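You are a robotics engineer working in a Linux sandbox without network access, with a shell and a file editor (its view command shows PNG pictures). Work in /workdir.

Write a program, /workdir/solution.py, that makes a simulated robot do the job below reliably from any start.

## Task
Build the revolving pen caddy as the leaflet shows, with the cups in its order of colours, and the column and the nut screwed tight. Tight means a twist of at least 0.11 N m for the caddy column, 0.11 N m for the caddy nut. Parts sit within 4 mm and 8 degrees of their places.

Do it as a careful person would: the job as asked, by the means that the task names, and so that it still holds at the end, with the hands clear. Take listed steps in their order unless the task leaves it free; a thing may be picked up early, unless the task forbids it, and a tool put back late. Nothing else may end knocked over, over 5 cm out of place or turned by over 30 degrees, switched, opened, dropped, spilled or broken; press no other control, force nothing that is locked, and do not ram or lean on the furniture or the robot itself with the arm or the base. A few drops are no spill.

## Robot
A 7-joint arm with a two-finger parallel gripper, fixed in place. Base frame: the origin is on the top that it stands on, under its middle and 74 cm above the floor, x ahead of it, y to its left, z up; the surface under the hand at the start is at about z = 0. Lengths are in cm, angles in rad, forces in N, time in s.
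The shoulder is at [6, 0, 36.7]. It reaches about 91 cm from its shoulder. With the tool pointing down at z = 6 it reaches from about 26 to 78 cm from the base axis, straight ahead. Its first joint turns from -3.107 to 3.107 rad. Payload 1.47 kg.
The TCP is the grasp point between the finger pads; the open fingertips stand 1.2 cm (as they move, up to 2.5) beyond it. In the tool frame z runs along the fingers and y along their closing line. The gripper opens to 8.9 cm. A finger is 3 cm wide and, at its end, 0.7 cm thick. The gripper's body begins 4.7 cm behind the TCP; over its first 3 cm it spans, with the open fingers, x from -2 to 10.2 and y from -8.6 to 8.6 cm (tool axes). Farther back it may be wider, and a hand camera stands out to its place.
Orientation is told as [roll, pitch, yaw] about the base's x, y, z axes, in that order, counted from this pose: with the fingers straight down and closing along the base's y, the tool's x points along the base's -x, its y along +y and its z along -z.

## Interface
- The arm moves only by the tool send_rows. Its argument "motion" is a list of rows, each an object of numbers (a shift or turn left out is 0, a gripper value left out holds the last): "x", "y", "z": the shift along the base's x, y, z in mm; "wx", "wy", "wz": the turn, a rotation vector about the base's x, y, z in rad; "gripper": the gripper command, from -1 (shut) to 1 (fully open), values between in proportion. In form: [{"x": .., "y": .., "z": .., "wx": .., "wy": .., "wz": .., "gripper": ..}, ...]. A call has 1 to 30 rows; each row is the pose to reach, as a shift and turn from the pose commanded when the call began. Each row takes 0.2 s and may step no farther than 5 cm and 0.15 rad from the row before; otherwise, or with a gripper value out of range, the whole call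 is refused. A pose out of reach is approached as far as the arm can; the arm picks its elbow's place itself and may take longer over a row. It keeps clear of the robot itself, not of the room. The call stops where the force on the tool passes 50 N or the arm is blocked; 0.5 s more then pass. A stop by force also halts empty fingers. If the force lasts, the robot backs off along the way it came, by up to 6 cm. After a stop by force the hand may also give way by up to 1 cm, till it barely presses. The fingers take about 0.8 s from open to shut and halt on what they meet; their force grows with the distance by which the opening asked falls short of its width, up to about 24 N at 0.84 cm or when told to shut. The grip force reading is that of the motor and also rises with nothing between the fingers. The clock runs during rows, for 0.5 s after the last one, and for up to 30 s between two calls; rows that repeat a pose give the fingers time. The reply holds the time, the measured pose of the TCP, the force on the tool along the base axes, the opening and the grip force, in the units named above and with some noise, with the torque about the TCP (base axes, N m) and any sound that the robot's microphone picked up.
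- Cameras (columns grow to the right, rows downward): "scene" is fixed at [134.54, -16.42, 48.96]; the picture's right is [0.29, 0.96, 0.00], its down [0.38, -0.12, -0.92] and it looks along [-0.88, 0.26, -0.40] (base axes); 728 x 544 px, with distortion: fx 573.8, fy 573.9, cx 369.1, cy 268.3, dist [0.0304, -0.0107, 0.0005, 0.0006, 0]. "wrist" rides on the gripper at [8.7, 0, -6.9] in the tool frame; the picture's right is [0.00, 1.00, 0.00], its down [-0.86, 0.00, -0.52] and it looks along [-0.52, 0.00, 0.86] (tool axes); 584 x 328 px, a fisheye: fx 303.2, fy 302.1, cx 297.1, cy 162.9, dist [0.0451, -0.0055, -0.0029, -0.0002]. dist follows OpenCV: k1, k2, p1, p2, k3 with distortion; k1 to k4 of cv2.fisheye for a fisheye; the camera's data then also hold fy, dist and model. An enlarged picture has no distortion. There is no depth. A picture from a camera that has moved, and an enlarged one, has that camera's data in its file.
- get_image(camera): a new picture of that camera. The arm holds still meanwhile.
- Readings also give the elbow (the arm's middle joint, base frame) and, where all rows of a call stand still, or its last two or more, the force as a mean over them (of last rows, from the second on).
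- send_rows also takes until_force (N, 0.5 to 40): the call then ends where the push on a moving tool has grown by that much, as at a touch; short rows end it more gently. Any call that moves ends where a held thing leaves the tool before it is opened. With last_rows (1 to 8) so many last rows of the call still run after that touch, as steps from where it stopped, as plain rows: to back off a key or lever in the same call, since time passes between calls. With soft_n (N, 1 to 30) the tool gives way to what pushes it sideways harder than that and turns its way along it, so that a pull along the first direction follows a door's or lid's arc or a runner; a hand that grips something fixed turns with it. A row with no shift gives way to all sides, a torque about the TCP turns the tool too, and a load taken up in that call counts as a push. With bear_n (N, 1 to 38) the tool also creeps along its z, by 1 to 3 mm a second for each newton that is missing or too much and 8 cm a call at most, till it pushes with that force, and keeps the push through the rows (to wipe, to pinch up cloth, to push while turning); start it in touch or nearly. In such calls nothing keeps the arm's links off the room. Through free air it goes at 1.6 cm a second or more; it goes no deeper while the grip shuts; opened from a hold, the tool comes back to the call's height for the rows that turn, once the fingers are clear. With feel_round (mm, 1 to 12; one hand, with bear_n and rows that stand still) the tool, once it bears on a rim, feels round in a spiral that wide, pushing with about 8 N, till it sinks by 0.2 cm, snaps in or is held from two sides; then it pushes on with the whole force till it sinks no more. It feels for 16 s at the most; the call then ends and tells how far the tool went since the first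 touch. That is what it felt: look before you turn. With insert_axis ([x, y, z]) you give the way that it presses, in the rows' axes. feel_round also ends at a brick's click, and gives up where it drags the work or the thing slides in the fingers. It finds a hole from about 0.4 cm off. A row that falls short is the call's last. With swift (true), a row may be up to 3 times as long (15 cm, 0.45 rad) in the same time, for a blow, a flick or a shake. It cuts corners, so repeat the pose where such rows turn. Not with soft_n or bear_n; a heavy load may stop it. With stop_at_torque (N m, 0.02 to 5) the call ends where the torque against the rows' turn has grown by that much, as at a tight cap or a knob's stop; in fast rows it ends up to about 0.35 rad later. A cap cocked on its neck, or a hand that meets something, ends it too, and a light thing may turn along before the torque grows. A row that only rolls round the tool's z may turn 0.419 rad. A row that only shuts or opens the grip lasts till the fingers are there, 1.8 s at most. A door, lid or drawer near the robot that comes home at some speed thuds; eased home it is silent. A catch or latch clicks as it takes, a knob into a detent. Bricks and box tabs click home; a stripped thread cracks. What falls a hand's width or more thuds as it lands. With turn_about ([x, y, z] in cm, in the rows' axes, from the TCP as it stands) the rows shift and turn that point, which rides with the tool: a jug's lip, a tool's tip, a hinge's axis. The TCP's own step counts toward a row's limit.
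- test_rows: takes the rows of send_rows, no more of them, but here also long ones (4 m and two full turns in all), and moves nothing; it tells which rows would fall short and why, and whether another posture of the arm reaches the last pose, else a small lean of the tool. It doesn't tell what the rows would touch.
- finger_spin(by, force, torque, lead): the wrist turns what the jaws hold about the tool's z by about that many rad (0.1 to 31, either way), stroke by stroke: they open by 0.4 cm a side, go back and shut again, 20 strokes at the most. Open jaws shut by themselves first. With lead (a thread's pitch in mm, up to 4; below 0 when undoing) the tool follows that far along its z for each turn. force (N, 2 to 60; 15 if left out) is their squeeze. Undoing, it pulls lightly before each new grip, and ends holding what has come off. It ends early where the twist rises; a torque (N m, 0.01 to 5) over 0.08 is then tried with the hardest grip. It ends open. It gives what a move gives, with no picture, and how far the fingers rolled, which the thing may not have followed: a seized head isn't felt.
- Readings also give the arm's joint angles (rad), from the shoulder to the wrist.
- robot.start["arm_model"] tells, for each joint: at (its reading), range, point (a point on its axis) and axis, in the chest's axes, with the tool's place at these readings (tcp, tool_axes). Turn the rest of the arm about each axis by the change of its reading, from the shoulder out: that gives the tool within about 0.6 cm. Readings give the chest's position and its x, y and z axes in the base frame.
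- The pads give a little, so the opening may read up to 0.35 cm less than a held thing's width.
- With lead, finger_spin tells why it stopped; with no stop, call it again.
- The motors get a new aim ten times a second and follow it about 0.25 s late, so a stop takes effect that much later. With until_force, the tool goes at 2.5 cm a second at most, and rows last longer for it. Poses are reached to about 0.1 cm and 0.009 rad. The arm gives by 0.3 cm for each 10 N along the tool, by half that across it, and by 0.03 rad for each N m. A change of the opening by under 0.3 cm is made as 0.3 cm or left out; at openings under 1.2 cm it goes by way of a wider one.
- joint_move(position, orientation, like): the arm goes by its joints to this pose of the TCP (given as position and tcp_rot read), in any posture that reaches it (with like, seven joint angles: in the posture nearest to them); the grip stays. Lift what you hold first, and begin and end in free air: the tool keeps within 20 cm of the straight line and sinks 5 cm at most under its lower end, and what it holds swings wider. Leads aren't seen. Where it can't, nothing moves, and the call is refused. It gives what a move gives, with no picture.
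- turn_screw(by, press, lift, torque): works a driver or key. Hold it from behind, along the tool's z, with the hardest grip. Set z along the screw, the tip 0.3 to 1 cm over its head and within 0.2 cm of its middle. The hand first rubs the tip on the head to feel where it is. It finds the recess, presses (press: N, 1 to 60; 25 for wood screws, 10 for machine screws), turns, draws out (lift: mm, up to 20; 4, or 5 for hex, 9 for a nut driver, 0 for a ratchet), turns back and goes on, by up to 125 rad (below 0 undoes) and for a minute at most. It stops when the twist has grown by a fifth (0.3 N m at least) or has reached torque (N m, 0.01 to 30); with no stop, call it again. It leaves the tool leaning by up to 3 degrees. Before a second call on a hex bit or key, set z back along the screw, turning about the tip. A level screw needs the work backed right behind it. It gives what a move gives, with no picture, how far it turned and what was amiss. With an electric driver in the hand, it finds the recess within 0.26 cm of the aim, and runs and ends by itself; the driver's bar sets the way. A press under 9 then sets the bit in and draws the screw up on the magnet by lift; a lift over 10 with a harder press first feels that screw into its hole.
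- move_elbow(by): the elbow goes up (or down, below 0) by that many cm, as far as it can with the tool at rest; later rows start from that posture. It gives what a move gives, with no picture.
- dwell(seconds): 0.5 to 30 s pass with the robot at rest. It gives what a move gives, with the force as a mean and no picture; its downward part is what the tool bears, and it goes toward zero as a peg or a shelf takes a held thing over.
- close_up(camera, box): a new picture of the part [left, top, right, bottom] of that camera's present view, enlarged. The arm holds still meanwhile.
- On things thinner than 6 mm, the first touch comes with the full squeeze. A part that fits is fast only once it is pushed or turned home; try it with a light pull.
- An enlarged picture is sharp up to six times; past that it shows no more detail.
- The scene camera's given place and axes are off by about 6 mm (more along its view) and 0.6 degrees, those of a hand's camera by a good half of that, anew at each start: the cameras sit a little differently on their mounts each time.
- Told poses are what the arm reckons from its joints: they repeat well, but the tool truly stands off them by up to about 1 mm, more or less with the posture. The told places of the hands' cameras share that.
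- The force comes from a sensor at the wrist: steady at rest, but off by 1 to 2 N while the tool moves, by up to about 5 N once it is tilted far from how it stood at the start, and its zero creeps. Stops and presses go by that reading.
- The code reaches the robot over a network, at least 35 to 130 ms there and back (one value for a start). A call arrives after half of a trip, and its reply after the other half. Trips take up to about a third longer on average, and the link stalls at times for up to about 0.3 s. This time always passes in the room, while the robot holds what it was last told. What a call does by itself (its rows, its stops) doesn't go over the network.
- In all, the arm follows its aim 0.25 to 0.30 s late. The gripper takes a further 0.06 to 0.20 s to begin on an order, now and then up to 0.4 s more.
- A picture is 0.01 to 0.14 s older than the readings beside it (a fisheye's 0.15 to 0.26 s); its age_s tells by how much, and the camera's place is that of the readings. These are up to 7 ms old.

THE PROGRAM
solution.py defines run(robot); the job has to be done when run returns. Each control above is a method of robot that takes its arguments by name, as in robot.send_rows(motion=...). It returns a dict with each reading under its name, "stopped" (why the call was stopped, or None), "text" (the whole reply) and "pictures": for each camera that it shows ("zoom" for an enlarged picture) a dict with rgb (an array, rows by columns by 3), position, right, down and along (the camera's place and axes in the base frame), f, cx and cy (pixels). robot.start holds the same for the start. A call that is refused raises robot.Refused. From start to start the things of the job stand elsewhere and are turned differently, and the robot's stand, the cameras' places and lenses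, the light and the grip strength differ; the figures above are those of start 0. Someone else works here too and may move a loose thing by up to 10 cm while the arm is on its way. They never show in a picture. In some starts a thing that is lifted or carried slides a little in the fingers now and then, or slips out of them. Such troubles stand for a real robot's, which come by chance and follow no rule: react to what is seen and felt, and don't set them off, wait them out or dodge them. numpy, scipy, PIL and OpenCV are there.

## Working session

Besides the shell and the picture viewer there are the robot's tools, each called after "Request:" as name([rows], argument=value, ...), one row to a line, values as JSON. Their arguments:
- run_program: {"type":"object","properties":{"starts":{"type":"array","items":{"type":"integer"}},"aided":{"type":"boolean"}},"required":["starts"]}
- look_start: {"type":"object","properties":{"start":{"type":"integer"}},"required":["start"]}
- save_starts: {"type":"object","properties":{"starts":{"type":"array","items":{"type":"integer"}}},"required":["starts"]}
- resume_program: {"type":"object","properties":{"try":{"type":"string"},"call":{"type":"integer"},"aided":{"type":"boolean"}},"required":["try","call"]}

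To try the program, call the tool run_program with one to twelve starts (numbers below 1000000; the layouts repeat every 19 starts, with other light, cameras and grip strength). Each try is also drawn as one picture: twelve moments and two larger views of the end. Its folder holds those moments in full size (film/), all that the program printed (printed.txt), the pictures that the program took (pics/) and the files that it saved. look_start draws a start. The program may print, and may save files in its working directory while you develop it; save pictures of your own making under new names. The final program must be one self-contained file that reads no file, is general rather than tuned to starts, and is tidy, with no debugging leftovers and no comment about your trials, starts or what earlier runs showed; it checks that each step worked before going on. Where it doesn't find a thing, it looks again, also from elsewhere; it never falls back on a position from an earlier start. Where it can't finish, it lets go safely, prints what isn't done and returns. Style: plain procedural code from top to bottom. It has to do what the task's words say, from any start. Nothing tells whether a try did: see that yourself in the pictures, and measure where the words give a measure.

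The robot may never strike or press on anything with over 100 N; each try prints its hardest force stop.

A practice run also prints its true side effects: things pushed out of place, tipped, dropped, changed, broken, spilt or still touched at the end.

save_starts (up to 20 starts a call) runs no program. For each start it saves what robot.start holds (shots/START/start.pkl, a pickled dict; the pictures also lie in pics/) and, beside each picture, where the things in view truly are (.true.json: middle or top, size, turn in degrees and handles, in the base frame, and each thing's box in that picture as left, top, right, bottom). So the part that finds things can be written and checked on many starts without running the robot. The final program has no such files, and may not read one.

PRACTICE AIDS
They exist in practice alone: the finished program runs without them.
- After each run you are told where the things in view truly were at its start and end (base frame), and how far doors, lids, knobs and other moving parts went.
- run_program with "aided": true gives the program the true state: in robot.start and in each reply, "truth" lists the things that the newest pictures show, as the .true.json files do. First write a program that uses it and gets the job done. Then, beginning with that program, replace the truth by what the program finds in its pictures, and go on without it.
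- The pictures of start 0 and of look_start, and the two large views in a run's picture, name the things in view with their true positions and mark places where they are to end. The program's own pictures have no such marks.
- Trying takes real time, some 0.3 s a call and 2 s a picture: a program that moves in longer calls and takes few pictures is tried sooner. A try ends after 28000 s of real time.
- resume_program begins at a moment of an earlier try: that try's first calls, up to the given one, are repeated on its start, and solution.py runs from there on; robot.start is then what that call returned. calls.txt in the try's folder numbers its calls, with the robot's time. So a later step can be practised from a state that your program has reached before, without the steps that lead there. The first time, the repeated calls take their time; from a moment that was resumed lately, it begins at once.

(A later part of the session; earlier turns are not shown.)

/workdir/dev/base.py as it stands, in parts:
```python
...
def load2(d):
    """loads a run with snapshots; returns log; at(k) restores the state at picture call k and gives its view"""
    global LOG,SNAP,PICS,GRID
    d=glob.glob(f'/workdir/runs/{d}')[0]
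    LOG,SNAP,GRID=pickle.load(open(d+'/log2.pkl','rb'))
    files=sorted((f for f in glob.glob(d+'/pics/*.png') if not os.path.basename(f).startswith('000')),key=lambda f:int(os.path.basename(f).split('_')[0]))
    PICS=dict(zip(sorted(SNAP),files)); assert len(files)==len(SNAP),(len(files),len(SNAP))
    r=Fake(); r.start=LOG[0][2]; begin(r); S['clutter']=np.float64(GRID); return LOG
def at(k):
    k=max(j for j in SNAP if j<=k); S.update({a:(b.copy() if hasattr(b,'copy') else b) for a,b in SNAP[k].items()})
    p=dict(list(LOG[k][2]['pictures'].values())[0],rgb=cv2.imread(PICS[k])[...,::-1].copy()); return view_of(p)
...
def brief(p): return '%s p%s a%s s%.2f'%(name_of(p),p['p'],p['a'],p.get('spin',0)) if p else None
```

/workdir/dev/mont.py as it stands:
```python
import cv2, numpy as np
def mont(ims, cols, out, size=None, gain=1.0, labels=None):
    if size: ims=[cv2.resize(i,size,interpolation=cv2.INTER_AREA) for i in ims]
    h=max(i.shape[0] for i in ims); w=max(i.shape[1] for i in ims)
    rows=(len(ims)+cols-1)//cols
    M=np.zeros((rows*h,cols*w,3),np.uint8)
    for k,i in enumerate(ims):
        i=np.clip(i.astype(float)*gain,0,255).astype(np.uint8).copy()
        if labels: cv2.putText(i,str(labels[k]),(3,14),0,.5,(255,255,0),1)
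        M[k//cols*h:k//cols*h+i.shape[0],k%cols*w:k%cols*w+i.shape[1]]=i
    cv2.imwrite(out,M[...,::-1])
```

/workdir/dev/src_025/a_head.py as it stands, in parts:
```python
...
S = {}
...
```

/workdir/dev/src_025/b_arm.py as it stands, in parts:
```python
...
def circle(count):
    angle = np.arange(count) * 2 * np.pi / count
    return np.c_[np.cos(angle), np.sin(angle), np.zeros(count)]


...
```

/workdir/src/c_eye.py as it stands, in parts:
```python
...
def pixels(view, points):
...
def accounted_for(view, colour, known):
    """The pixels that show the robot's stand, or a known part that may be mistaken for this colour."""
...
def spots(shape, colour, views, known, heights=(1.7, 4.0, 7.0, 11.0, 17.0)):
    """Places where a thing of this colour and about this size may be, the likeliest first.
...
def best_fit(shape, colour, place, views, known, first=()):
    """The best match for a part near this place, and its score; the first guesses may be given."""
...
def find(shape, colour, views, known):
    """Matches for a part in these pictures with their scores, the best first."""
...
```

Request:
run_program(starts=[137,138,139,140,141,142,143,144,145,146], aided=true)

```text
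start 137: the program ran to its end; ended at 1221 s after 597 calls; force stops 0; side effects: none; picture: runs/028_start137/film.png
truly, at the start (base frame, cm): bearing ring middle [45.5, -16.8, 1.5], turned 126.0 degrees; large deck middle [25.5, -13.5, 2.5], turned 90.0 degrees; brass collar middle [44.2, -24.5, 1.2], turned 107.0 degrees; small deck middle [41.5, -3.5, 2.1], turned 90.0 degrees; red pen cup middle [23.3, 20.9, 4.9], turned 72.0 degrees; yellow pen cup middle [44.2, 21.4, 4.9], turned 98.0 degrees; green pen cup middle [46.4, 43.3, 4.9], turned 93.0 degrees; blue pen cup middle [19.5, 39.0, 4.9], turned 90.0 degrees; orange pen cup middle [28.6, 38.3, 4.9], turned 140.0 degrees; clip pot middle [38.1, 20.3, 2.4], turned -5.0 degrees; clip pot middle [38.5, 13.2, 2.4], turned 155.0 degrees; clip pot middle [38.5, 40.7, 2.4], turned 152.0 degrees; clip pot middle [40.9, 28.2, 2.4], turned 179.0 degrees; caddy column middle [36.5, 30.0, 6.8], turned 90.0 degrees; caddy nut middle [38.0, 34.3, 2.4], turned -161.0 degrees; caddy kit board middle [31.5, 10.0, 1.5], turned 90.0 degrees
truly, at the end (base frame, cm): large deck middle [26.5, 10.0, 5.3], turned 119.0 degrees; brass collar middle [26.5, 10.0, 7.4], turned -25.0 degrees; small deck middle [26.4, 10.0, 16.7], turned 65.0 degrees; red pen cup middle [20.0, 10.8, 8.3], turned 45.0 degrees; yellow pen cup middle [23.8, 4.1, 8.3], turned -13.0 degrees; green pen cup middle [31.3, 5.5, 8.3], turned 123.0 degrees; blue pen cup middle [32.2, 13.1, 8.3], turned 40.0 degrees; orange pen cup middle [25.2, 16.5, 8.3], turned 131.0 degrees; clip pot middle [24.9, 6.7, 17.6], turned 129.0 degrees; clip pot middle [23.1, 11.6, 17.6], turned 125.0 degrees; clip pot middle [28.1, 13.3, 17.6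], turned 36.0 degrees; clip pot middle [29.8, 8.4, 17.6], turned 149.0 degrees; caddy column middle [26.5, 10.0, 13.5], turned 73.0 degrees; caddy nut middle [26.5, 10.0, 19.8], turned -59.0 degrees
nut down pot
Trying again: the fingers missed the large deck
Trying again: there is no way to set the nut down
Trying again: dev drop pot
The caddy is built.
done 16 calls 598 cpu 147

start 138: the program ran to its end; ended at 1191 s after 621 calls; force stops 0; side effects: none; picture: runs/028_start138/film.png
truly, at the start (base frame, cm): bearing ring middle [51.6, 24.7, 1.2], turned 40.0 degrees; large deck middle [34.6, 8.5, 2.5], turned 135.0 degrees; brass collar middle [23.5, 16.3, 1.4], turned 7.0 degrees; small deck middle [38.9, 26.9, 2.1], turned 135.0 degrees; red pen cup middle [16.9, 43.1, 4.9], turned 66.0 degrees; yellow pen cup middle [6.5, 43.8, 4.9], turned 14.0 degrees; green pen cup middle [1.3, 50.6, 4.9], turned 2.0 degrees; blue pen cup middle [-6.7, 41.4, 4.9], turned 135.0 degrees; orange pen cup middle [8.7, 31.2, 4.9], turned -64.0 degrees; clip pot middle [13.9, 60.3, 2.4], turned -41.0 degrees; clip pot middle [34.2, 43.0, 1.9], turned 69.0 degrees; clip pot middle [33.1, 34.1, 2.4], turned 35.0 degrees; clip pot middle [24.7, 38.3, 2.4], turned 134.0 degrees; caddy column middle [11.6, 47.0, 6.8], turned 135.0 degrees; caddy nut middle [16.3, 52.8, 2.4], turned -161.0 degrees; leaflet middle [-31.3, 52.4, 13.3], turned 120.0 degrees
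truly, at the end (base frame, cm): large deck middle [21.0, 29.3, 5.3], turned -138.0 degrees; brass collar middle [21.0, 29.3, 7.4], turned 29.0 degrees; small deck middle [21.0, 29.2, 16.7], turned -165.0 degrees; red pen cup middle [15.0, 26.6, 8.3], turned -4.0 degrees; yellow pen cup middle [21.8, 22.7, 8.3], turned 63.0 degrees; green pen cup middle [27.6, 27.9, 8.3], turned -108.0 degrees; blue pen cup middle [24.3, 35.1, 8.3], turned 85.0 degrees; orange pen cup middle [16.7, 34.2, 8.3], turned -94.0 degrees; clip pot middle [17.5, 28.3, 17.6], turned 27.0 degrees; clip pot middle [22.0, 25.7, 17.6], turned -12.0 degrees; clip pot middle [20.1, 32.9, 17.6], turned 130.0 degrees; clip pot middle [24.5, 30.2, 17.6], turned -146.0 degrees; caddy column middle [21.0, 29.2, 13.5], turned 117.0 degrees; caddy nut middle [21.0, 29.2, 19.8], turned -93.0 degrees
nut orange cup
Trying again: dev drop orange cup
Trying again: dev drop nut
The caddy is built.
done 16 calls 622 cpu 100

start 139: the program ran to its end; ended at 1298 s after 621 calls; force stops 0; side effects: none; picture: runs/028_start139/film.png
truly, at the start (base frame, cm): bearing ring middle [74.5, 20.7, 1.5], turned 22.0 degrees; large deck middle [73.5, 5.5, 2.5], turned -180.0 degrees; brass collar middle [80.1, 27.9, 1.4], turned -70.0 degrees; small deck middle [63.9, 25.1, 2.1], turned 86.0 degrees; red pen cup middle [37.4, 22.8, 4.9], turned 16.0 degrees; yellow pen cup middle [30.0, -0.5, 4.9], turned -180.0 degrees; green pen cup middle [26.6, 27.2, 4.9], turned -83.0 degrees; blue pen cup middle [21.0, -0.5, 4.9], turned -180.0 degrees; orange pen cup middle [19.0, 5.7, 4.9], turned 177.0 degrees; clip pot middle [60.3, 0.5, 2.4], turned -164.0 degrees; clip pot middle [19.8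, 21.9, 2.4], turned 101.0 degrees; clip pot middle [53.1, 17.9, 2.4], turned -139.0 degrees; clip pot middle [37.5, 12.9, 2.4], turned 120.0 degrees; caddy column middle [30.0, 16.5, 6.8], turned -180.0 degrees; caddy nut middle [38.7, 2.1, 2.4], turned -56.0 degrees; leaflet middle [24.9, -24.5, 13.3], turned 177.0 degrees
truly, at the end (base frame, cm): large deck middle [50.0, 6.5, 5.3], turned 171.0 degrees; brass collar middle [50.0, 6.5, 7.4], turned 158.0 degrees; small deck middle [50.0, 6.5, 16.7], turned 45.0 degrees; red pen cup middle [44.2, 9.5, 8.3], turned 69.0 degrees; yellow pen cup middle [45.2, 1.9, 8.3], turned 108.0 degrees; green pen cup middle [52.9, 0.7, 8.3], turned -173.0 degrees; blue pen cup middle [56.5, 7.5, 8.3], turned 128.0 degrees; orange pen cup middle [51.1, 13.0, 8.3], turned -113.0 degrees; clip pot middle [52.6, 9.1, 17.6], turned 148.0 degrees; clip pot middle [52.7, 3.8, 17.6], turned -1.0 degrees; clip pot middle [47.5, 9.1, 17.6], turned -74.0 degrees; clip pot middle [47.4, 3.9, 17.6], turned 55.0 degrees; caddy column middle [50.0, 6.5, 13.5], turned 152.0 degrees; caddy nut middle [50.0, 6.5, 19.8], turned 90.0 degrees
nut down blue cup
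Trying again: dev drop blue cup
Trying again: dev drop nut
The caddy is built.
done 16 calls 622 cpu 118

start 140: the program ran to its end; ended at 1460 s after 703 calls; force stops 0; side effects: none; picture: runs/028_start140/film.png
truly, at the start (base frame, cm): bearing ring middle [43.9, 7.2, 1.5], turned 179.0 degrees; large deck middle [25.5, -13.5, 2.5], turned 90.0 degrees; brass collar middle [30.4, 0.5, 1.4], turned 117.0 degrees; small deck middle [41.5, -3.5, 2.1], turned 90.0 degrees; red pen cup middle [40.3, 18.0, 4.9], turned 31.0 degrees; yellow pen cup middle [24.1, 31.7, 4.9], turned 104.0 degrees; green pen cup middle [40.7, 41.5, 4.9], turned -10.0 degrees; blue pen cup middle [19.5, 39.0, 4.9], turned 90.0 degrees; orange pen cup middle [21.9, 20.7, 4.9], turned 160.0 degrees; clip pot middle [44.5, -27.3, 1.6], turned -2.0 degrees; clip pot middle [39.9, 35.4, 2.4], turned 76.0 degrees; clip pot middle [31.7, 22.0, 2.4], turned -44.0 degrees; clip pot middle [40.8, 24.7, 2.4], turned -94.0 degrees; caddy column middle [36.5, 30.0, 6.8], turned 90.0 degrees; caddy nut middle [35.1, 35.1, 2.4], turned 111.0 degrees; caddy kit board middle [31.5, 10.0, 1.5], turned 90.0 degrees
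truly, at the end (base frame, cm): large deck middle [26.5, 10.0, 5.3], turned 119.0 degrees; brass collar middle [26.5, 10.0, 7.4], turned 145.0 degrees; small deck middle [26.5, 10.0, 16.7], turned 154.0 degrees; red pen cup middle [19.9, 10.8, 8.3], turned 22.0 degrees; yellow pen cup middle [23.8, 4.0, 8.3], turned -15.0 degrees; green pen cup middle [31.3, 5.5, 8.3], turned 30.0 degrees; blue pen cup middle [32.3, 13.2, 8.3], turned 51.0 degrees; orange pen cup middle [25.2, 16.5, 8.3], turned 154.0 degrees; clip pot middle [23.2, 11.6, 17.6], turned 153.0 degrees; clip pot middle [29.9, 8.4, 17.6], turned 116.0 degrees; clip pot middle [24.8, 6.7, 17.6], turned -69.0 degrees; clip pot middle [28.1, 13.4, 17.6], turned -62.0 degrees; caddy column middle [26.5, 10.0, 13.5], turned -98.0 degrees; caddy nut middle [26.5, 10.0, 19.8], turned 42.0 degrees
nut down pot
Trying again: dev drop nut down
Trying again: dev drop pot
The caddy is built.
done 16 calls 704 cpu 245

start 141: the program ran to its end; ended at 1232 s after 576 calls; force stops 0; side effects: none; picture: runs/028_start141/film.png
truly, at the start (base frame, cm): bearing ring middle [52.1, -16.2, 1.5], turned -80.0 degrees; large deck middle [30.5, -13.5, 2.5], turned 90.0 degrees; brass collar middle [54.2, -22.3, 1.0], turned 110.0 degrees; small deck middle [46.5, -3.5, 2.1], turned 90.0 degrees; red pen cup middle [51.2, 39.3, 4.9], turned -144.0 degrees; yellow pen cup middle [26.0, 27.4, 4.9], turned -1.0 degrees; green pen cup middle [34.9, 39.0, 4.9], turned -163.0 degrees; blue pen cup middle [24.5, 39.0, 4.9], turned 90.0 degrees; orange pen cup middle [51.2, 31.6, 4.9], turned 95.0 degrees; clip pot middle [51.7, 25.8, 2.4], turned -83.0 degrees; clip pot middle [45.2, 15.0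, 2.4], turned -34.0 degrees; clip pot middle [54.4, 20.1, 1.9], turned -154.0 degrees; clip pot middle [34.1, 20.3, 2.4], turned -120.0 degrees; caddy column middle [41.5, 30.0, 6.8], turned 90.0 degrees; caddy nut middle [40.3, 5.3, 2.4], turned -168.0 degrees; caddy kit board middle [36.5, 10.0, 1.5], turned 90.0 degrees
truly, at the end (base frame, cm): large deck middle [31.5, 10.0, 5.3], turned 109.0 degrees; brass collar middle [31.5, 10.0, 7.4], turned -92.0 degrees; small deck middle [31.5, 10.0, 16.7], turned 152.0 degrees; red pen cup middle [25.2, 11.9, 8.3], turned 67.0 degrees; yellow pen cup middle [27.8, 4.6, 8.3], turned 72.0 degrees; green pen cup middle [35.6, 4.7, 8.3], turned 106.0 degrees; blue pen cup middle [37.8, 12.2, 8.3], turned 48.0 degrees; orange pen cup middle [31.4, 16.6, 8.3], turned 94.0 degrees; clip pot middle [29.8, 6.8, 17.6], turned -171.0 degrees; clip pot middle [33.3, 13.4, 17.6], turned 47.0 degrees; clip pot middle [28.3, 11.7, 17.6], turned -176.0 degrees; clip pot middle [34.9, 8.3, 17.6], turned -104.0 degrees; caddy column middle [31.5, 10.0, 13.5], turned 72.0 degrees; caddy nut middle [31.5, 10.0, 19.8], turned -162.0 degrees
nut down collar
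Trying again: dev drop collar
Trying again: dev drop nut
The caddy is built.
done 16 calls 577 cpu 123

start 142: the program ran to its end; ended at 1484 s after 736 calls; force stops 0; side effects: none; picture: runs/028_start142/film.png
truly, at the start (base frame, cm): bearing ring middle [55.5, -49.8, 1.5], turned 135.0 degrees; large deck middle [41.7, -62.2, 2.5], turned 135.0 degrees; brass collar middle [66.3, -53.6, 1.0], turned -155.0 degrees; small deck middle [46.0, -43.8, 2.1], turned 135.0 degrees; red pen cup middle [24.0, -19.2, 4.9], turned 136.0 degrees; yellow pen cup middle [34.9, -37.7, 4.9], turned 116.0 degrees; green pen cup middle [8.3, -16.9, 4.9], turned -107.0 degrees; blue pen cup middle [0.4, -29.3, 4.9], turned 135.0 degrees; orange pen cup middle [17.3, -34.5, 4.9], turned 40.0 degrees; clip pot middle [43.7, -28.3, 1.6], turned 140.0 degrees; clip pot middle [10.9, -26.9, 2.4], turned 54.0 degrees; clip pot middle [32.8, -51.3, 2.4], turned -145.0 degrees; clip pot middle [24.3, -8.8, 1.6], turned 139.0 degrees; caddy column middle [18.7, -23.7, 6.8], turned 135.0 degrees; caddy nut middle [-3.1, -22.6, 1.5], turned 138.0 degrees; caddy kit board middle [29.4, -41.4, 1.5], turned 135.0 degrees
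truly, at the end (base frame, cm): large deck middle [25.8, -44.9, 5.3], turned 171.0 degrees; brass collar middle [25.8, -44.9, 7.4], turned 72.0 degrees; small deck middle [25.8, -44.9, 16.7], turned 158.0 degrees; red pen cup middle [20.0, -41.8, 8.3], turned 38.0 degrees; yellow pen cup middle [21.0, -49.6, 8.3], turned 71.0 degrees; green pen cup middle [28.7, -50.8, 8.3], turned -157.0 degrees; blue pen cup middle [32.3, -43.9, 8.3], turned 164.0 degrees; orange pen cup middle [26.9, -38.4, 8.3], turned 30.0 degrees; clip pot middle [22.4, -43.7, 17.6], turned 99.0 degrees; clip pot middle [27.2, -41.5, 17.6], turned 69.0 degrees; clip pot middle [29.3, -46.2, 17.6], turned -67.0 degrees; clip pot middle [24.4, -48.4, 17.6], turned -85.0 degrees; caddy column middle [25.8, -44.9, 13.5], turned 130.0 degrees; caddy nut middle [25.8, -44.9, 19.8], turned 163.0 degrees
nut red cup
Trying again: dev drop red cup
Trying again: dev drop nut
The caddy is built.
done 16 calls 737 cpu 181

start 143: the program ran to its end; ended at 1343 s after 665 calls; force stops 0; side effects: none; picture: runs/028_start143/film.png
truly, at the start (base frame, cm): bearing ring middle [52.8, 23.2, 1.5], turned -144.0 degrees; large deck middle [73.5, 5.5, 2.5], turned -180.0 degrees; brass collar middle [84.8, 22.1, 1.1], turned 77.0 degrees; small deck middle [63.5, 21.5, 2.1], turned -180.0 degrees; red pen cup middle [21.0, 8.0, 4.9], turned -180.0 degrees; yellow pen cup middle [28.1, 0.4, 4.9], turned -65.0 degrees; green pen cup middle [36.0, 18.3, 4.9], turned -37.0 degrees; blue pen cup middle [21.0, -0.5, 4.9], turned 180.0 degrees; orange pen cup middle [23.3, 27.2, 4.9], turned 159.0 degrees; clip pot middle [39.0, 10.5, 2.4], turned -157.0 degrees; clip pot middle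 [43.2, 19.5, 2.4], turned -93.0 degrees; clip pot middle [31.5, 31.0, 1.6], turned -4.0 degrees; clip pot middle [35.2, 1.6, 2.4], turned -173.0 degrees; caddy column middle [30.0, 16.5, 6.8], turned -180.0 degrees; caddy nut middle [12.5, 23.1, 1.5], turned 172.0 degrees
truly, at the end (base frame, cm): large deck middle [50.0, 6.6, 5.3], turned 172.0 degrees; brass collar middle [50.0, 6.5, 7.4], turned 174.0 degrees; small deck middle [50.0, 6.6, 16.7], turned 137.0 degrees; red pen cup middle [44.0, 9.4, 8.3], turned -89.0 degrees; yellow pen cup middle [45.4, 1.8, 8.3], turned 155.0 degrees; green pen cup middle [53.1, 0.7, 8.3], turned -97.0 degrees; blue pen cup middle [56.6, 7.8, 8.3], turned 121.0 degrees; orange pen cup middle [50.9, 13.0, 8.3], turned 83.0 degrees; clip pot middle [47.3, 9.1, 17.6], turned -73.0 degrees; clip pot middle [47.6, 3.8, 17.6], turned -89.0 degrees; clip pot middle [52.5, 9.4, 17.6], turned -80.0 degrees; clip pot middle [52.7, 4.1, 17.6], turned -172.0 degrees; caddy column middle [50.0, 6.5, 13.5], turned 161.0 degrees; caddy nut middle [50.0, 6.5, 19.8], turned 2.0 degrees
nut down orange cup
Trying again: the fingers missed the ring
Trying again: dev drop orange cup
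Trying again: dev drop nut
The caddy is built.
done 16 calls 666 cpu 174

start 144: the program ran to its end; ended at 1257 s after 608 calls; force stops 0; side effects: none; picture: runs/028_start144/film.png
truly, at the start (base frame, cm): bearing ring middle [55.8, 15.9, 1.5], turned -145.0 degrees; large deck middle [34.6, 8.5, 2.5], turned 135.0 degrees; brass collar middle [47.7, 14.7, 1.4], turned -125.0 degrees; small deck middle [38.9, 26.9, 2.1], turned 135.0 degrees; red pen cup middle [4.1, 40.4, 4.9], turned -64.0 degrees; yellow pen cup middle [-0.9, 32.9, 4.9], turned -148.0 degrees; green pen cup middle [26.0, 48.1, 4.9], turned -87.0 degrees; blue pen cup middle [-6.7, 41.4, 4.9], turned 135.0 degrees; orange pen cup middle [3.4, 57.3, 4.9], turned 27.0 degrees; clip pot middle [43.7, 19.0, 2.4], turned 37.0 degrees; clip pot middle [16.0, 60.5, 2.0], turned -50.0 degrees; clip pot middle [11.2, 36.0, 2.4], turned -100.0 degrees; clip pot middle [5.3, 64.7, 1.6], turned 47.0 degrees; caddy column middle [11.6, 47.0, 6.8], turned 135.0 degrees; caddy nut middle [16.5, 43.6, 2.4], turned -31.0 degrees; caddy foot middle [18.7, 25.8, 5.0], turned 135.0 degrees
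truly, at the end (base frame, cm): large deck middle [21.8, 28.5, 5.3], turned 150.0 degrees; brass collar middle [21.8, 28.5, 7.4], turned -90.0 degrees; small deck middle [21.8, 28.5, 16.7], turned -165.0 degrees; red pen cup middle [17.4, 33.5, 8.3], turned -85.0 degrees; yellow pen cup middle [15.8, 25.8, 8.3], turned 161.0 degrees; green pen cup middle [22.5, 22.0, 8.3], turned 179.0 degrees; blue pen cup middle [28.3, 27.2, 8.3], turned 73.0 degrees; orange pen cup middle [25.2, 34.3, 8.3], turned -10.0 degrees; clip pot middle [20.8, 32.1, 17.6], turned 97.0 degrees; clip pot middle [22.8, 25.0, 17.6], turned -12.0 degrees; clip pot middle [25.4, 29.5, 17.6], turned -99.0 degrees; clip pot middle [18.2, 27.6, 17.6], turned 68.0 degrees; caddy column middle [21.8, 28.5, 13.5], turned 118.0 degrees; caddy nut middle [21.8, 28.5, 19.8], turned 45.0 degrees
nut down pot
Trying again: there is no way to set the nut down
Trying again: dev drop pot
The caddy is built.
done 16 calls 609 cpu 128

start 145: the program ran to its end; ended at 1189 s after 603 calls; force stops 0; side effects: none; picture: runs/028_start145/film.png
truly, at the start (base frame, cm): bearing ring middle [47.6, -15.9, 1.5], turned 14.0 degrees; large deck middle [30.5, -13.5, 2.5], turned 90.0 degrees; brass collar middle [43.4, 8.2, 1.4], turned -120.0 degrees; small deck middle [46.5, -3.5, 2.1], turned 90.0 degrees; red pen cup middle [32.4, 20.6, 4.9], turned 8.0 degrees; yellow pen cup middle [42.8, 23.8, 4.9], turned 63.0 degrees; green pen cup middle [44.9, 43.4, 4.9], turned -68.0 degrees; blue pen cup middle [24.5, 39.0, 4.9], turned 90.0 degrees; orange pen cup middle [33.1, 28.2, 4.9], turned 170.0 degrees; clip pot middle [48.9, 14.1, 2.4], turned 169.0 degrees; clip pot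 middle [41.3, 34.5, 2.4], turned -99.0 degrees; clip pot middle [51.8, 19.1, 2.4], turned 179.0 degrees; clip pot middle [35.1, 40.3, 2.4], turned -39.0 degrees; caddy column middle [41.5, 30.0, 6.8], turned 90.0 degrees; caddy nut middle [52.0, 39.3, 2.4], turned -34.0 degrees; caddy kit board middle [36.5, 10.0, 1.5], turned 90.0 degrees
truly, at the end (base frame, cm): large deck middle [31.6, 10.0, 5.3], turned 180.0 degrees; brass collar middle [31.6, 10.0, 7.4], turned -110.0 degrees; small deck middle [31.6, 10.0, 16.7], turned 157.0 degrees; red pen cup middle [27.7, 4.7, 8.3], turned 36.0 degrees; yellow pen cup middle [35.5, 4.7, 8.3], turned -20.0 degrees; green pen cup middle [37.9, 12.1, 8.3], turned -142.0 degrees; blue pen cup middle [31.6, 16.7, 8.3], turned 101.0 degrees; orange pen cup middle [25.3, 12.0, 8.3], turned -180.0 degrees; clip pot middle [33.0, 13.5, 17.6], turned -155.0 degrees; clip pot middle [35.0, 8.6, 17.6], turned 145.0 degrees; clip pot middle [28.1, 11.4, 17.6], turned -85.0 degrees; clip pot middle [30.2, 6.7, 17.6], turned 9.0 degrees; caddy column middle [31.5, 10.0, 13.5], turned 76.0 degrees; caddy nut middle [31.5, 10.0, 19.8], turned -84.0 degrees
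nut red cup
Trying again: the fingers missed the ring
Trying again: dev drop red cup
Trying again: dev drop nut
The caddy is built.
done 16 calls 604 cpu 118

start 146: the program ran to its end; ended at 1381 s after 651 calls; force stops 0; side effects: none; picture: runs/028_start146/film.png
truly, at the start (base frame, cm): bearing ring middle [44.0, -14.5, 1.5], turned 90.0 degrees; large deck middle [25.5, -13.5, 2.5], turned 90.0 degrees; brass collar middle [43.7, -22.1, 1.4], turned 130.0 degrees; small deck middle [41.5, -3.5, 2.1], turned 90.0 degrees; red pen cup middle [27.3, 50.6, 2.4], turned 177.0 degrees; yellow pen cup middle [22.1, 30.1, 4.9], turned 111.0 degrees; green pen cup middle [35.8, 41.9, 4.9], turned -177.0 degrees; blue pen cup middle [19.5, 39.0, 4.9], turned 90.0 degrees; orange pen cup middle [43.2, 28.1, 4.9], turned 48.0 degrees; clip pot middle [26.2, 19.0, 2.4], turned 91.0 degrees; clip pot middle [49.8, 12.9, 1.9], turned 107.0 degrees; clip pot middle [36.2, 21.6, 2.4], turned -24.0 degrees; clip pot middle [51.0, 42.7, 1.6], turned -95.0 degrees; caddy column middle [36.5, 30.0, 6.8], turned 90.0 degrees; caddy nut middle [39.1, 14.9, 2.4], turned 96.0 degrees; leaflet middle [-1.2, 59.0, 13.3], turned 93.0 degrees
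truly, at the end (base frame, cm): large deck middle [26.5, 10.0, 5.3], turned -171.0 degrees; brass collar middle [26.5, 10.0, 7.4], turned 165.0 degrees; small deck middle [26.5, 10.1, 16.7], turned 152.0 degrees; red pen cup middle [23.5, 4.2, 8.3], turned -167.0 degrees; yellow pen cup middle [31.2, 5.3, 8.3], turned 5.0 degrees; green pen cup middle [32.5, 13.0, 8.3], turned 112.0 degrees; blue pen cup middle [25.4, 16.6, 8.3], turned 81.0 degrees; orange pen cup middle [20.0, 11.0, 8.3], turned 37.0 degrees; clip pot middle [29.7, 8.3, 17.6], turned 71.0 degrees; clip pot middle [23.2, 11.8, 17.6], turned 80.0 degrees; clip pot middle [28.2, 13.4, 17.6], turned 5.0 degrees; clip pot middle [24.8, 6.8, 17.6], turned 159.0 degrees; caddy column middle [26.5, 10.0, 13.5], turned 71.0 degrees; caddy nut middle [26.5, 10.0, 19.8], turned 61.0 degrees
nut pot
Trying again: dev drop nut
Trying again: dev drop pot
The caddy is built.
done 16 calls 652 cpu 201
```

```bash
cd /workdir; for d in runs/028_*; do echo == $d; awk '/TROUBLE dev drop/{f=9} f>0&&!/refit_caddy|is_between/{print; f--; if(/ grip |is_seated/)f=0}' $d/events.txt | cut -c1-150; done
```

```text
== runs/028_start137
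 481 TROUBLE dev drop pot
 500 inspect pot p[29.9   8.35 16.08] t0 -> pot p[29.77  8.34 16.07] t1
 500 survey 4 missing []
 509 is_seated pot True 0.76 186 [-0.03  0.02  0.  ]
== runs/028_start138
 343 TROUBLE dev drop orange cup
 363 inspect orange cup p[16.54 34.22  4.28] t0 -> orange cup p[16.62 34.21  4.25] t0
 363 survey 7 missing []
 372 is_seated orange cup True 0.81 246 [0.06 0.02 0.01]
 469 TROUBLE dev drop nut
 482 survey 5 missing []
 489 measure nut p[17.46 27.86 15.89] t1 moved [ 0.17 -0.11 -0.18]
 495 grip nut step 11 w 2.92 tilt 0.65 held [ 0.1  -0.    4.04] [-0.  0. -1.]
== runs/028_start139
 244 TROUBLE dev drop blue cup
 263 inspect blue cup p[56.39  7.54  4.28] t0 -> blue cup p[56.37  7.57  4.33] t0
 263 survey 11 missing []
 272 is_seated blue cup True 0.84 253 [-0.01  0.05  0.06]
 411 TROUBLE dev drop nut
 424 survey 5 missing []
 434 inspect nut p[58.71  0.24  4.52] t179 -> nut p[58.76  0.31  4.69] t179
 439 measure nut p[58.75  0.31  4.66] t179 moved [ 0.01  0.02 -0.04]
 445 grip nut step None w 3.00 tilt 44.52 held [-1.54  0.    0.27] [0.71 0.   0.71]
== runs/028_start140
 395 TROUBLE dev drop nut down
 417 inspect nut p[30.51 20.62  2.6 ] t90 -> None
 426 inspect nut p[18.32  7.42 11.67] t13 -> None
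 440 inspect nut p[17.69  4.92  5.57] t155 -> None
 452 survey 5 missing []
 461 inspect nut p[27.77 13.46 19.8 ] t178 -> nut p[27.72 13.59 19.85] t180
 471 inspect nut p[27.44 14.39 21.76] t167 -> nut p[27.72 13.61 19.87] t178
 471 measure nut p[27.72 13.61 19.87] t178 moved [ 0.03 -0.02  0.02]
 474 measure nut p[27.67 13.66 19.79] t179 moved [-0.05  0.07 -0.09]
 567 TROUBLE dev drop pot
 587 inspect pot p[28.04 13.39 16.08] t0 -> pot p[28.1  13.38 16.15] t1
 587 survey 4 missing []
 596 is_seated pot True 0.86 188 [0.02 0.03 0.07]
== runs/028_start141
 181 TROUBLE dev drop collar
 194 survey 13 missing []
 203 inspect collar p[30.75  5.15  4.82] t23 -> collar p[30.57  5.23  4.89] t27
 207 measure collar p[30.58  5.21  4.89] t27 moved [ 0.   -0.01  0.  ]
 213 grip collar step 3 w 2.81 tilt 19.12 held [0.58 0.   2.66] [ 0.14 -0.   -0.99]
 412 TROUBLE dev drop nut
 425 survey 5 missing []
 432 measure nut p[30.79  6.72 15.9 ] t1 moved [-0.02  0.15 -0.18]
 438 grip nut step 11 w 2.97 tilt 0.85 held [-0.03  0.    4.12] [ 0.  0. -1.]
== runs/028_start142
 312 TROUBLE dev drop red cup
 337 inspect red cup p[ 17.21 -46.33   3.2 ] t88 -> None
 343 inspect red cup p[ 18.95 -42.69  11.9 ] t7 -> red cup p[ 20.37 -41.24   4.72] t13
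 343 survey 8 missing []
 352 is_seated red cup False 0.24 252 [-0.05 -0.06  0.04]
 461 TROUBLE dev drop nut
 483 inspect nut p[ 31.19 -39.55   2.35] t90 -> None
 493 inspect nut p[ -1.12 -57.68  18.16] t72 -> None
 502 inspect nut p[ 68.85 -29.55  14.34] t90 -> None
 523 inspect nut p[ 30.53 -38.7    2.44] t83 -> None
 532 inspect nut p[ 32.37 -41.12   2.4 ] t88 -> None
 542 inspect nut p[ -0.72 -60.97  16.93] t59 -> None
 554 survey 5 missing []
 561 measure nut p[ 24.85 -48.28  15.87] t0 moved [-0.11  0.15 -0.18]
== runs/028_start143
 342 TROUBLE dev drop orange cup
 361 inspect orange cup p[50.82 13.31  4.28] t0 -> orange cup p[50.81 13.16  4.34] t0
 361 survey 7 missing []
 370 is_seated orange cup True 0.85 246 [-0.03 -0.1   0.07]
 439 TROUBLE dev drop nut
 461 inspect nut p[51.1   8.95  9.36] t72 -> None
 470 inspect nut p[71.98 44.18 16.77] t124 -> None
 479 inspect nut p[73.2  43.53 19.56] t143 -> None
 491 survey 5 missing []
 500 inspect nut p[51.1  10.35 17.  ] t65 -> nut p[51.09 10.31 16.99] t65
 510 inspect nut p[51.44 10.02 17.59] t54 -> nut p[51.16 10.33 16.99] t64
 510 measure nut p[51.16 10.33 16.99] t64 moved [0.05 0.01 0.02]
 514 measure nut p[51.03 10.35 16.95] t66 moved [-0.12 -0.   -0.09]
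== runs/028_start144
 447 TROUBLE dev drop pot
 466 inspect pot p[20.82 32.15 16.08] t0 -> pot p[20.81 32.18 16.12] t0
 466 survey 4 missing []
 475 is_seated pot True 0.82 187 [-0.    0.04  0.01]
== runs/028_start145
 267 TROUBLE dev drop red cup
 288 inspect red cup p[28.3   4.96  4.82] t11 -> red cup p[28.3   4.92  4.69] t12
 288 survey 8 missing []
 298 is_seated red cup False 0.23 242 [-0.13  0.   -0.03]
 418 TROUBLE dev drop nut
 442 inspect nut p[71.99 -9.97 15.18] t88 -> None
 452 inspect nut p[ 69.02 -14.25  17.61] t89 -> None
 452 inspect nut p[ 83.16 -10.57   5.72] t88 -> None
 464 survey 5 missing []
 471 measure nut p[34.71  8.56 15.93] t1 moved [ 0.01 -0.08 -0.31]
 477 grip nut step 11 w 2.93 tilt 1.05 held [ 0.04 -0.    4.38] [-0.  0. -1.]
== runs/028_start146
 394 TROUBLE dev drop nut
 423 inspect nut p[18.99  7.86  1.89] t88 -> None
 433 inspect nut p[20.48  4.87 12.18] t64 -> None
 443 inspect nut p[14.91  4.35  4.63] t108 -> None
 455 survey 5 missing []
 462 measure nut p[25.97  6.51 15.86] t1 moved [-0.09  0.2  -0.28]
 468 grip nut step None w 2.96 tilt 13.82 held [ 1.65 -0.    4.  ] [-0.26  0.   -0.97]
 522 TROUBLE dev drop pot
 542 inspect pot p[28.18 13.46 16.08] t0 -> pot p[28.28 13.43 16.07] t1
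 542 survey 4 missing []
 551 is_seated pot True 0.78 188 [ 0.01  0.05 -0.02]
```

```bash
cd /workdir; cat > dev/u5.py <<'EOF'
exec(open('/workdir/dev/base.py').read())
ims=[]
for s,k0,true in [(140,395,[27.7,13.6,18]),(142,461,[24.85,-48.3,17.8]),(143,439,[51,10.3,17.6]),(145,418,[34.7,8.6,17.8]),(146,394,[26,6.5,17.8])]:
    L=load2(f'028_start{s}'); ks=[k for k in sorted(SNAP) if k>k0]
    g=[k for k in ks if L[k][0]=='get_image'][:4]; V=[at(k) for k in g]
    at([k for k in ks if k>g[-1]][0]); S['parts']=[p for p in S['parts'] if p['shape']!='nut']; known=S['parts']+S['built']
    print(s,g,[str(x) for x in spots('nut','dark',V,known)[:6]])
    p,sc=best_fit('nut','dark',np.array(true)-[0,0,.8],V,known); print('   true',brief(p),'%.2f'%sc)
    for p,sc in find('nut','dark',V,known): print('   ',brief(p),'%.2f'%sc)
    row=[]
    for v in V:
        im=np.clip(v['rgb']*1.3,0,255).astype(np.uint8); m=accounted_for(v,'dark',known)|np.isnan(v['log'][...,0]); im[m]=im[m]//2+np.uint8([60,0,60])
        u=pixels(v,np.array(true,float)); cv2.circle(im,(int(u[0]),int(u[1])),22,(255,255,0),1); row.append(cv2.resize(im,(438,246)))
    ims.append(np.hstack(row))
cv2.imwrite('dev/a.png',np.vstack(ims)[...,::-1])
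EOF
python dev/u5.py
```

```text
140 [399, 402, 405, 408] ['[18.84  5.17 10.99]', '[29.83 19.68  4.01]', '[71.85 -9.3  10.98]', '[17.34  3.67  6.99]', '[16.34  5.68  3.99]', '[27.33 13.17 17.  ]']
   true nut p[28.71 13.58 14.16] a[-0.33 -0.06  0.94] s-0.09 0.67
    nut p[30.47 20.62  2.58] a[-0.36 -0.93  0.  ] s0.42 0.36
    nut p[18.33  7.36 11.6 ] a[ 0.17 -0.11  0.98] s0.01 0.29
    nut p[17.75  4.94  5.98] a[-0.25 -0.31 -0.92] s1.79 0.28
    nut p[ 75.29 -10.91   8.3 ] a[-0.19  0.98 -0.  ] s-0.61 0.17
142 [465, 468, 471, 474] ['[ -3.88 -58.4   17.16]', '[ -1.05 -58.4   17.15]', '[ 33.54 -37.93   1.68]', '[ 68.23 -32.2   16.86]', '[ 70.71 -34.68  16.86]', '[ 77.05 -31.86  10.83]']
   true nut p[ 25.19 -48.34  15.91] a[-0.08 -0.02  1.  ] s0.00 0.77
    nut p[ 31.18 -39.55   2.35] a[0.74 0.68 0.01] s-0.04 0.40
    nut p[ -1.12 -57.68  18.17] a[ 0.87 -0.38  0.31] s-0.13 0.26
    nut p[ 68.84 -29.55  14.34] a[ 0.87 -0.49  0.  ] s-0.55 0.21
    nut p[ -4.78 -57.42  16.55] a[ 0.91 -0.38  0.15] s0.37 0.18
143 [443, 446, 449, 452] ['[52.64  8.89 11.  ]', '[70.59 45.91 16.99]', '[74.09 45.91 16.99]', '[69.08 51.91 10.99]', '[89.58 51.94  6.98]', '[60.15  3.9   4.  ]']
   true nut p[51.03 10.4  17.12] a[ 0.78 -0.49  0.38] s-0.51 0.63
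    nut p[51.86  8.44 16.1 ] a[ 0.17  0.1  -0.98] s1.02 0.47
    nut p[72.43 42.3  18.35] a[-0.43  0.74 -0.51] s-0.34 0.23
    nut p[75.3  45.52 15.62] a[-0.43  0.75 -0.51] s-0.38 0.20
    nut p[70.92 56.12  7.93] a[-0.98 -0.22  0.03] s-0.60 0.15
145 [422, 425, 428, 431] ['[76.79 -9.74 10.95]', '[ 70.3  -13.74  16.95]', '[ 70.3  -10.74  16.95]', '[ 76.79 -16.74  10.94]', '[34.3   8.26 17.  ]', '[70.3   2.76 16.97]']
   true nut p[35.06  8.62 16.28] a[-0.07  0.    1.  ] s0.00 0.75
    nut p[71.97 -9.96 15.17] a[-0.39 -0.92  0.04] s-0.38 0.22
    nut p[ 69.01 -14.26  17.62] a[-0.48  0.88  0.02] s-0.28 0.20
    nut p[ 82.6  -16.51   6.27] a[-0.37 -0.93  0.03] s0.41 0.19
    nut p[ 83.58 -10.42   5.39] a[-0.22  0.97  0.04] s0.22 0.16
146 [398, 401, 404, 407] ['[18.97  4.8  11.  ]', '[15.46  6.81  1.71]', '[16.96  3.3   7.  ]', '[18.97 -0.2  10.99]', '[26.47  6.29 17.  ]', '[ 65.98 -10.69  16.93]']
   true nut p[26.2   6.26 16.07] a[-0.06  0.01  1.  ] s-0.00 0.65
    nut p[18.99  7.86  1.9 ] a[-0.89 -0.45  0.03] s0.47 0.41
    nut p[14.87  4.4   4.55] a[ 0.94  0.16 -0.3 ] s0.20 0.28
    nut p[20.33  5.12 11.83] a[-0.73 -0.51  0.44] s-0.11 0.28
    nut p[18.86  0.88 11.64] a[ 0.6  -0.73  0.33] s-0.07 0.19
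```

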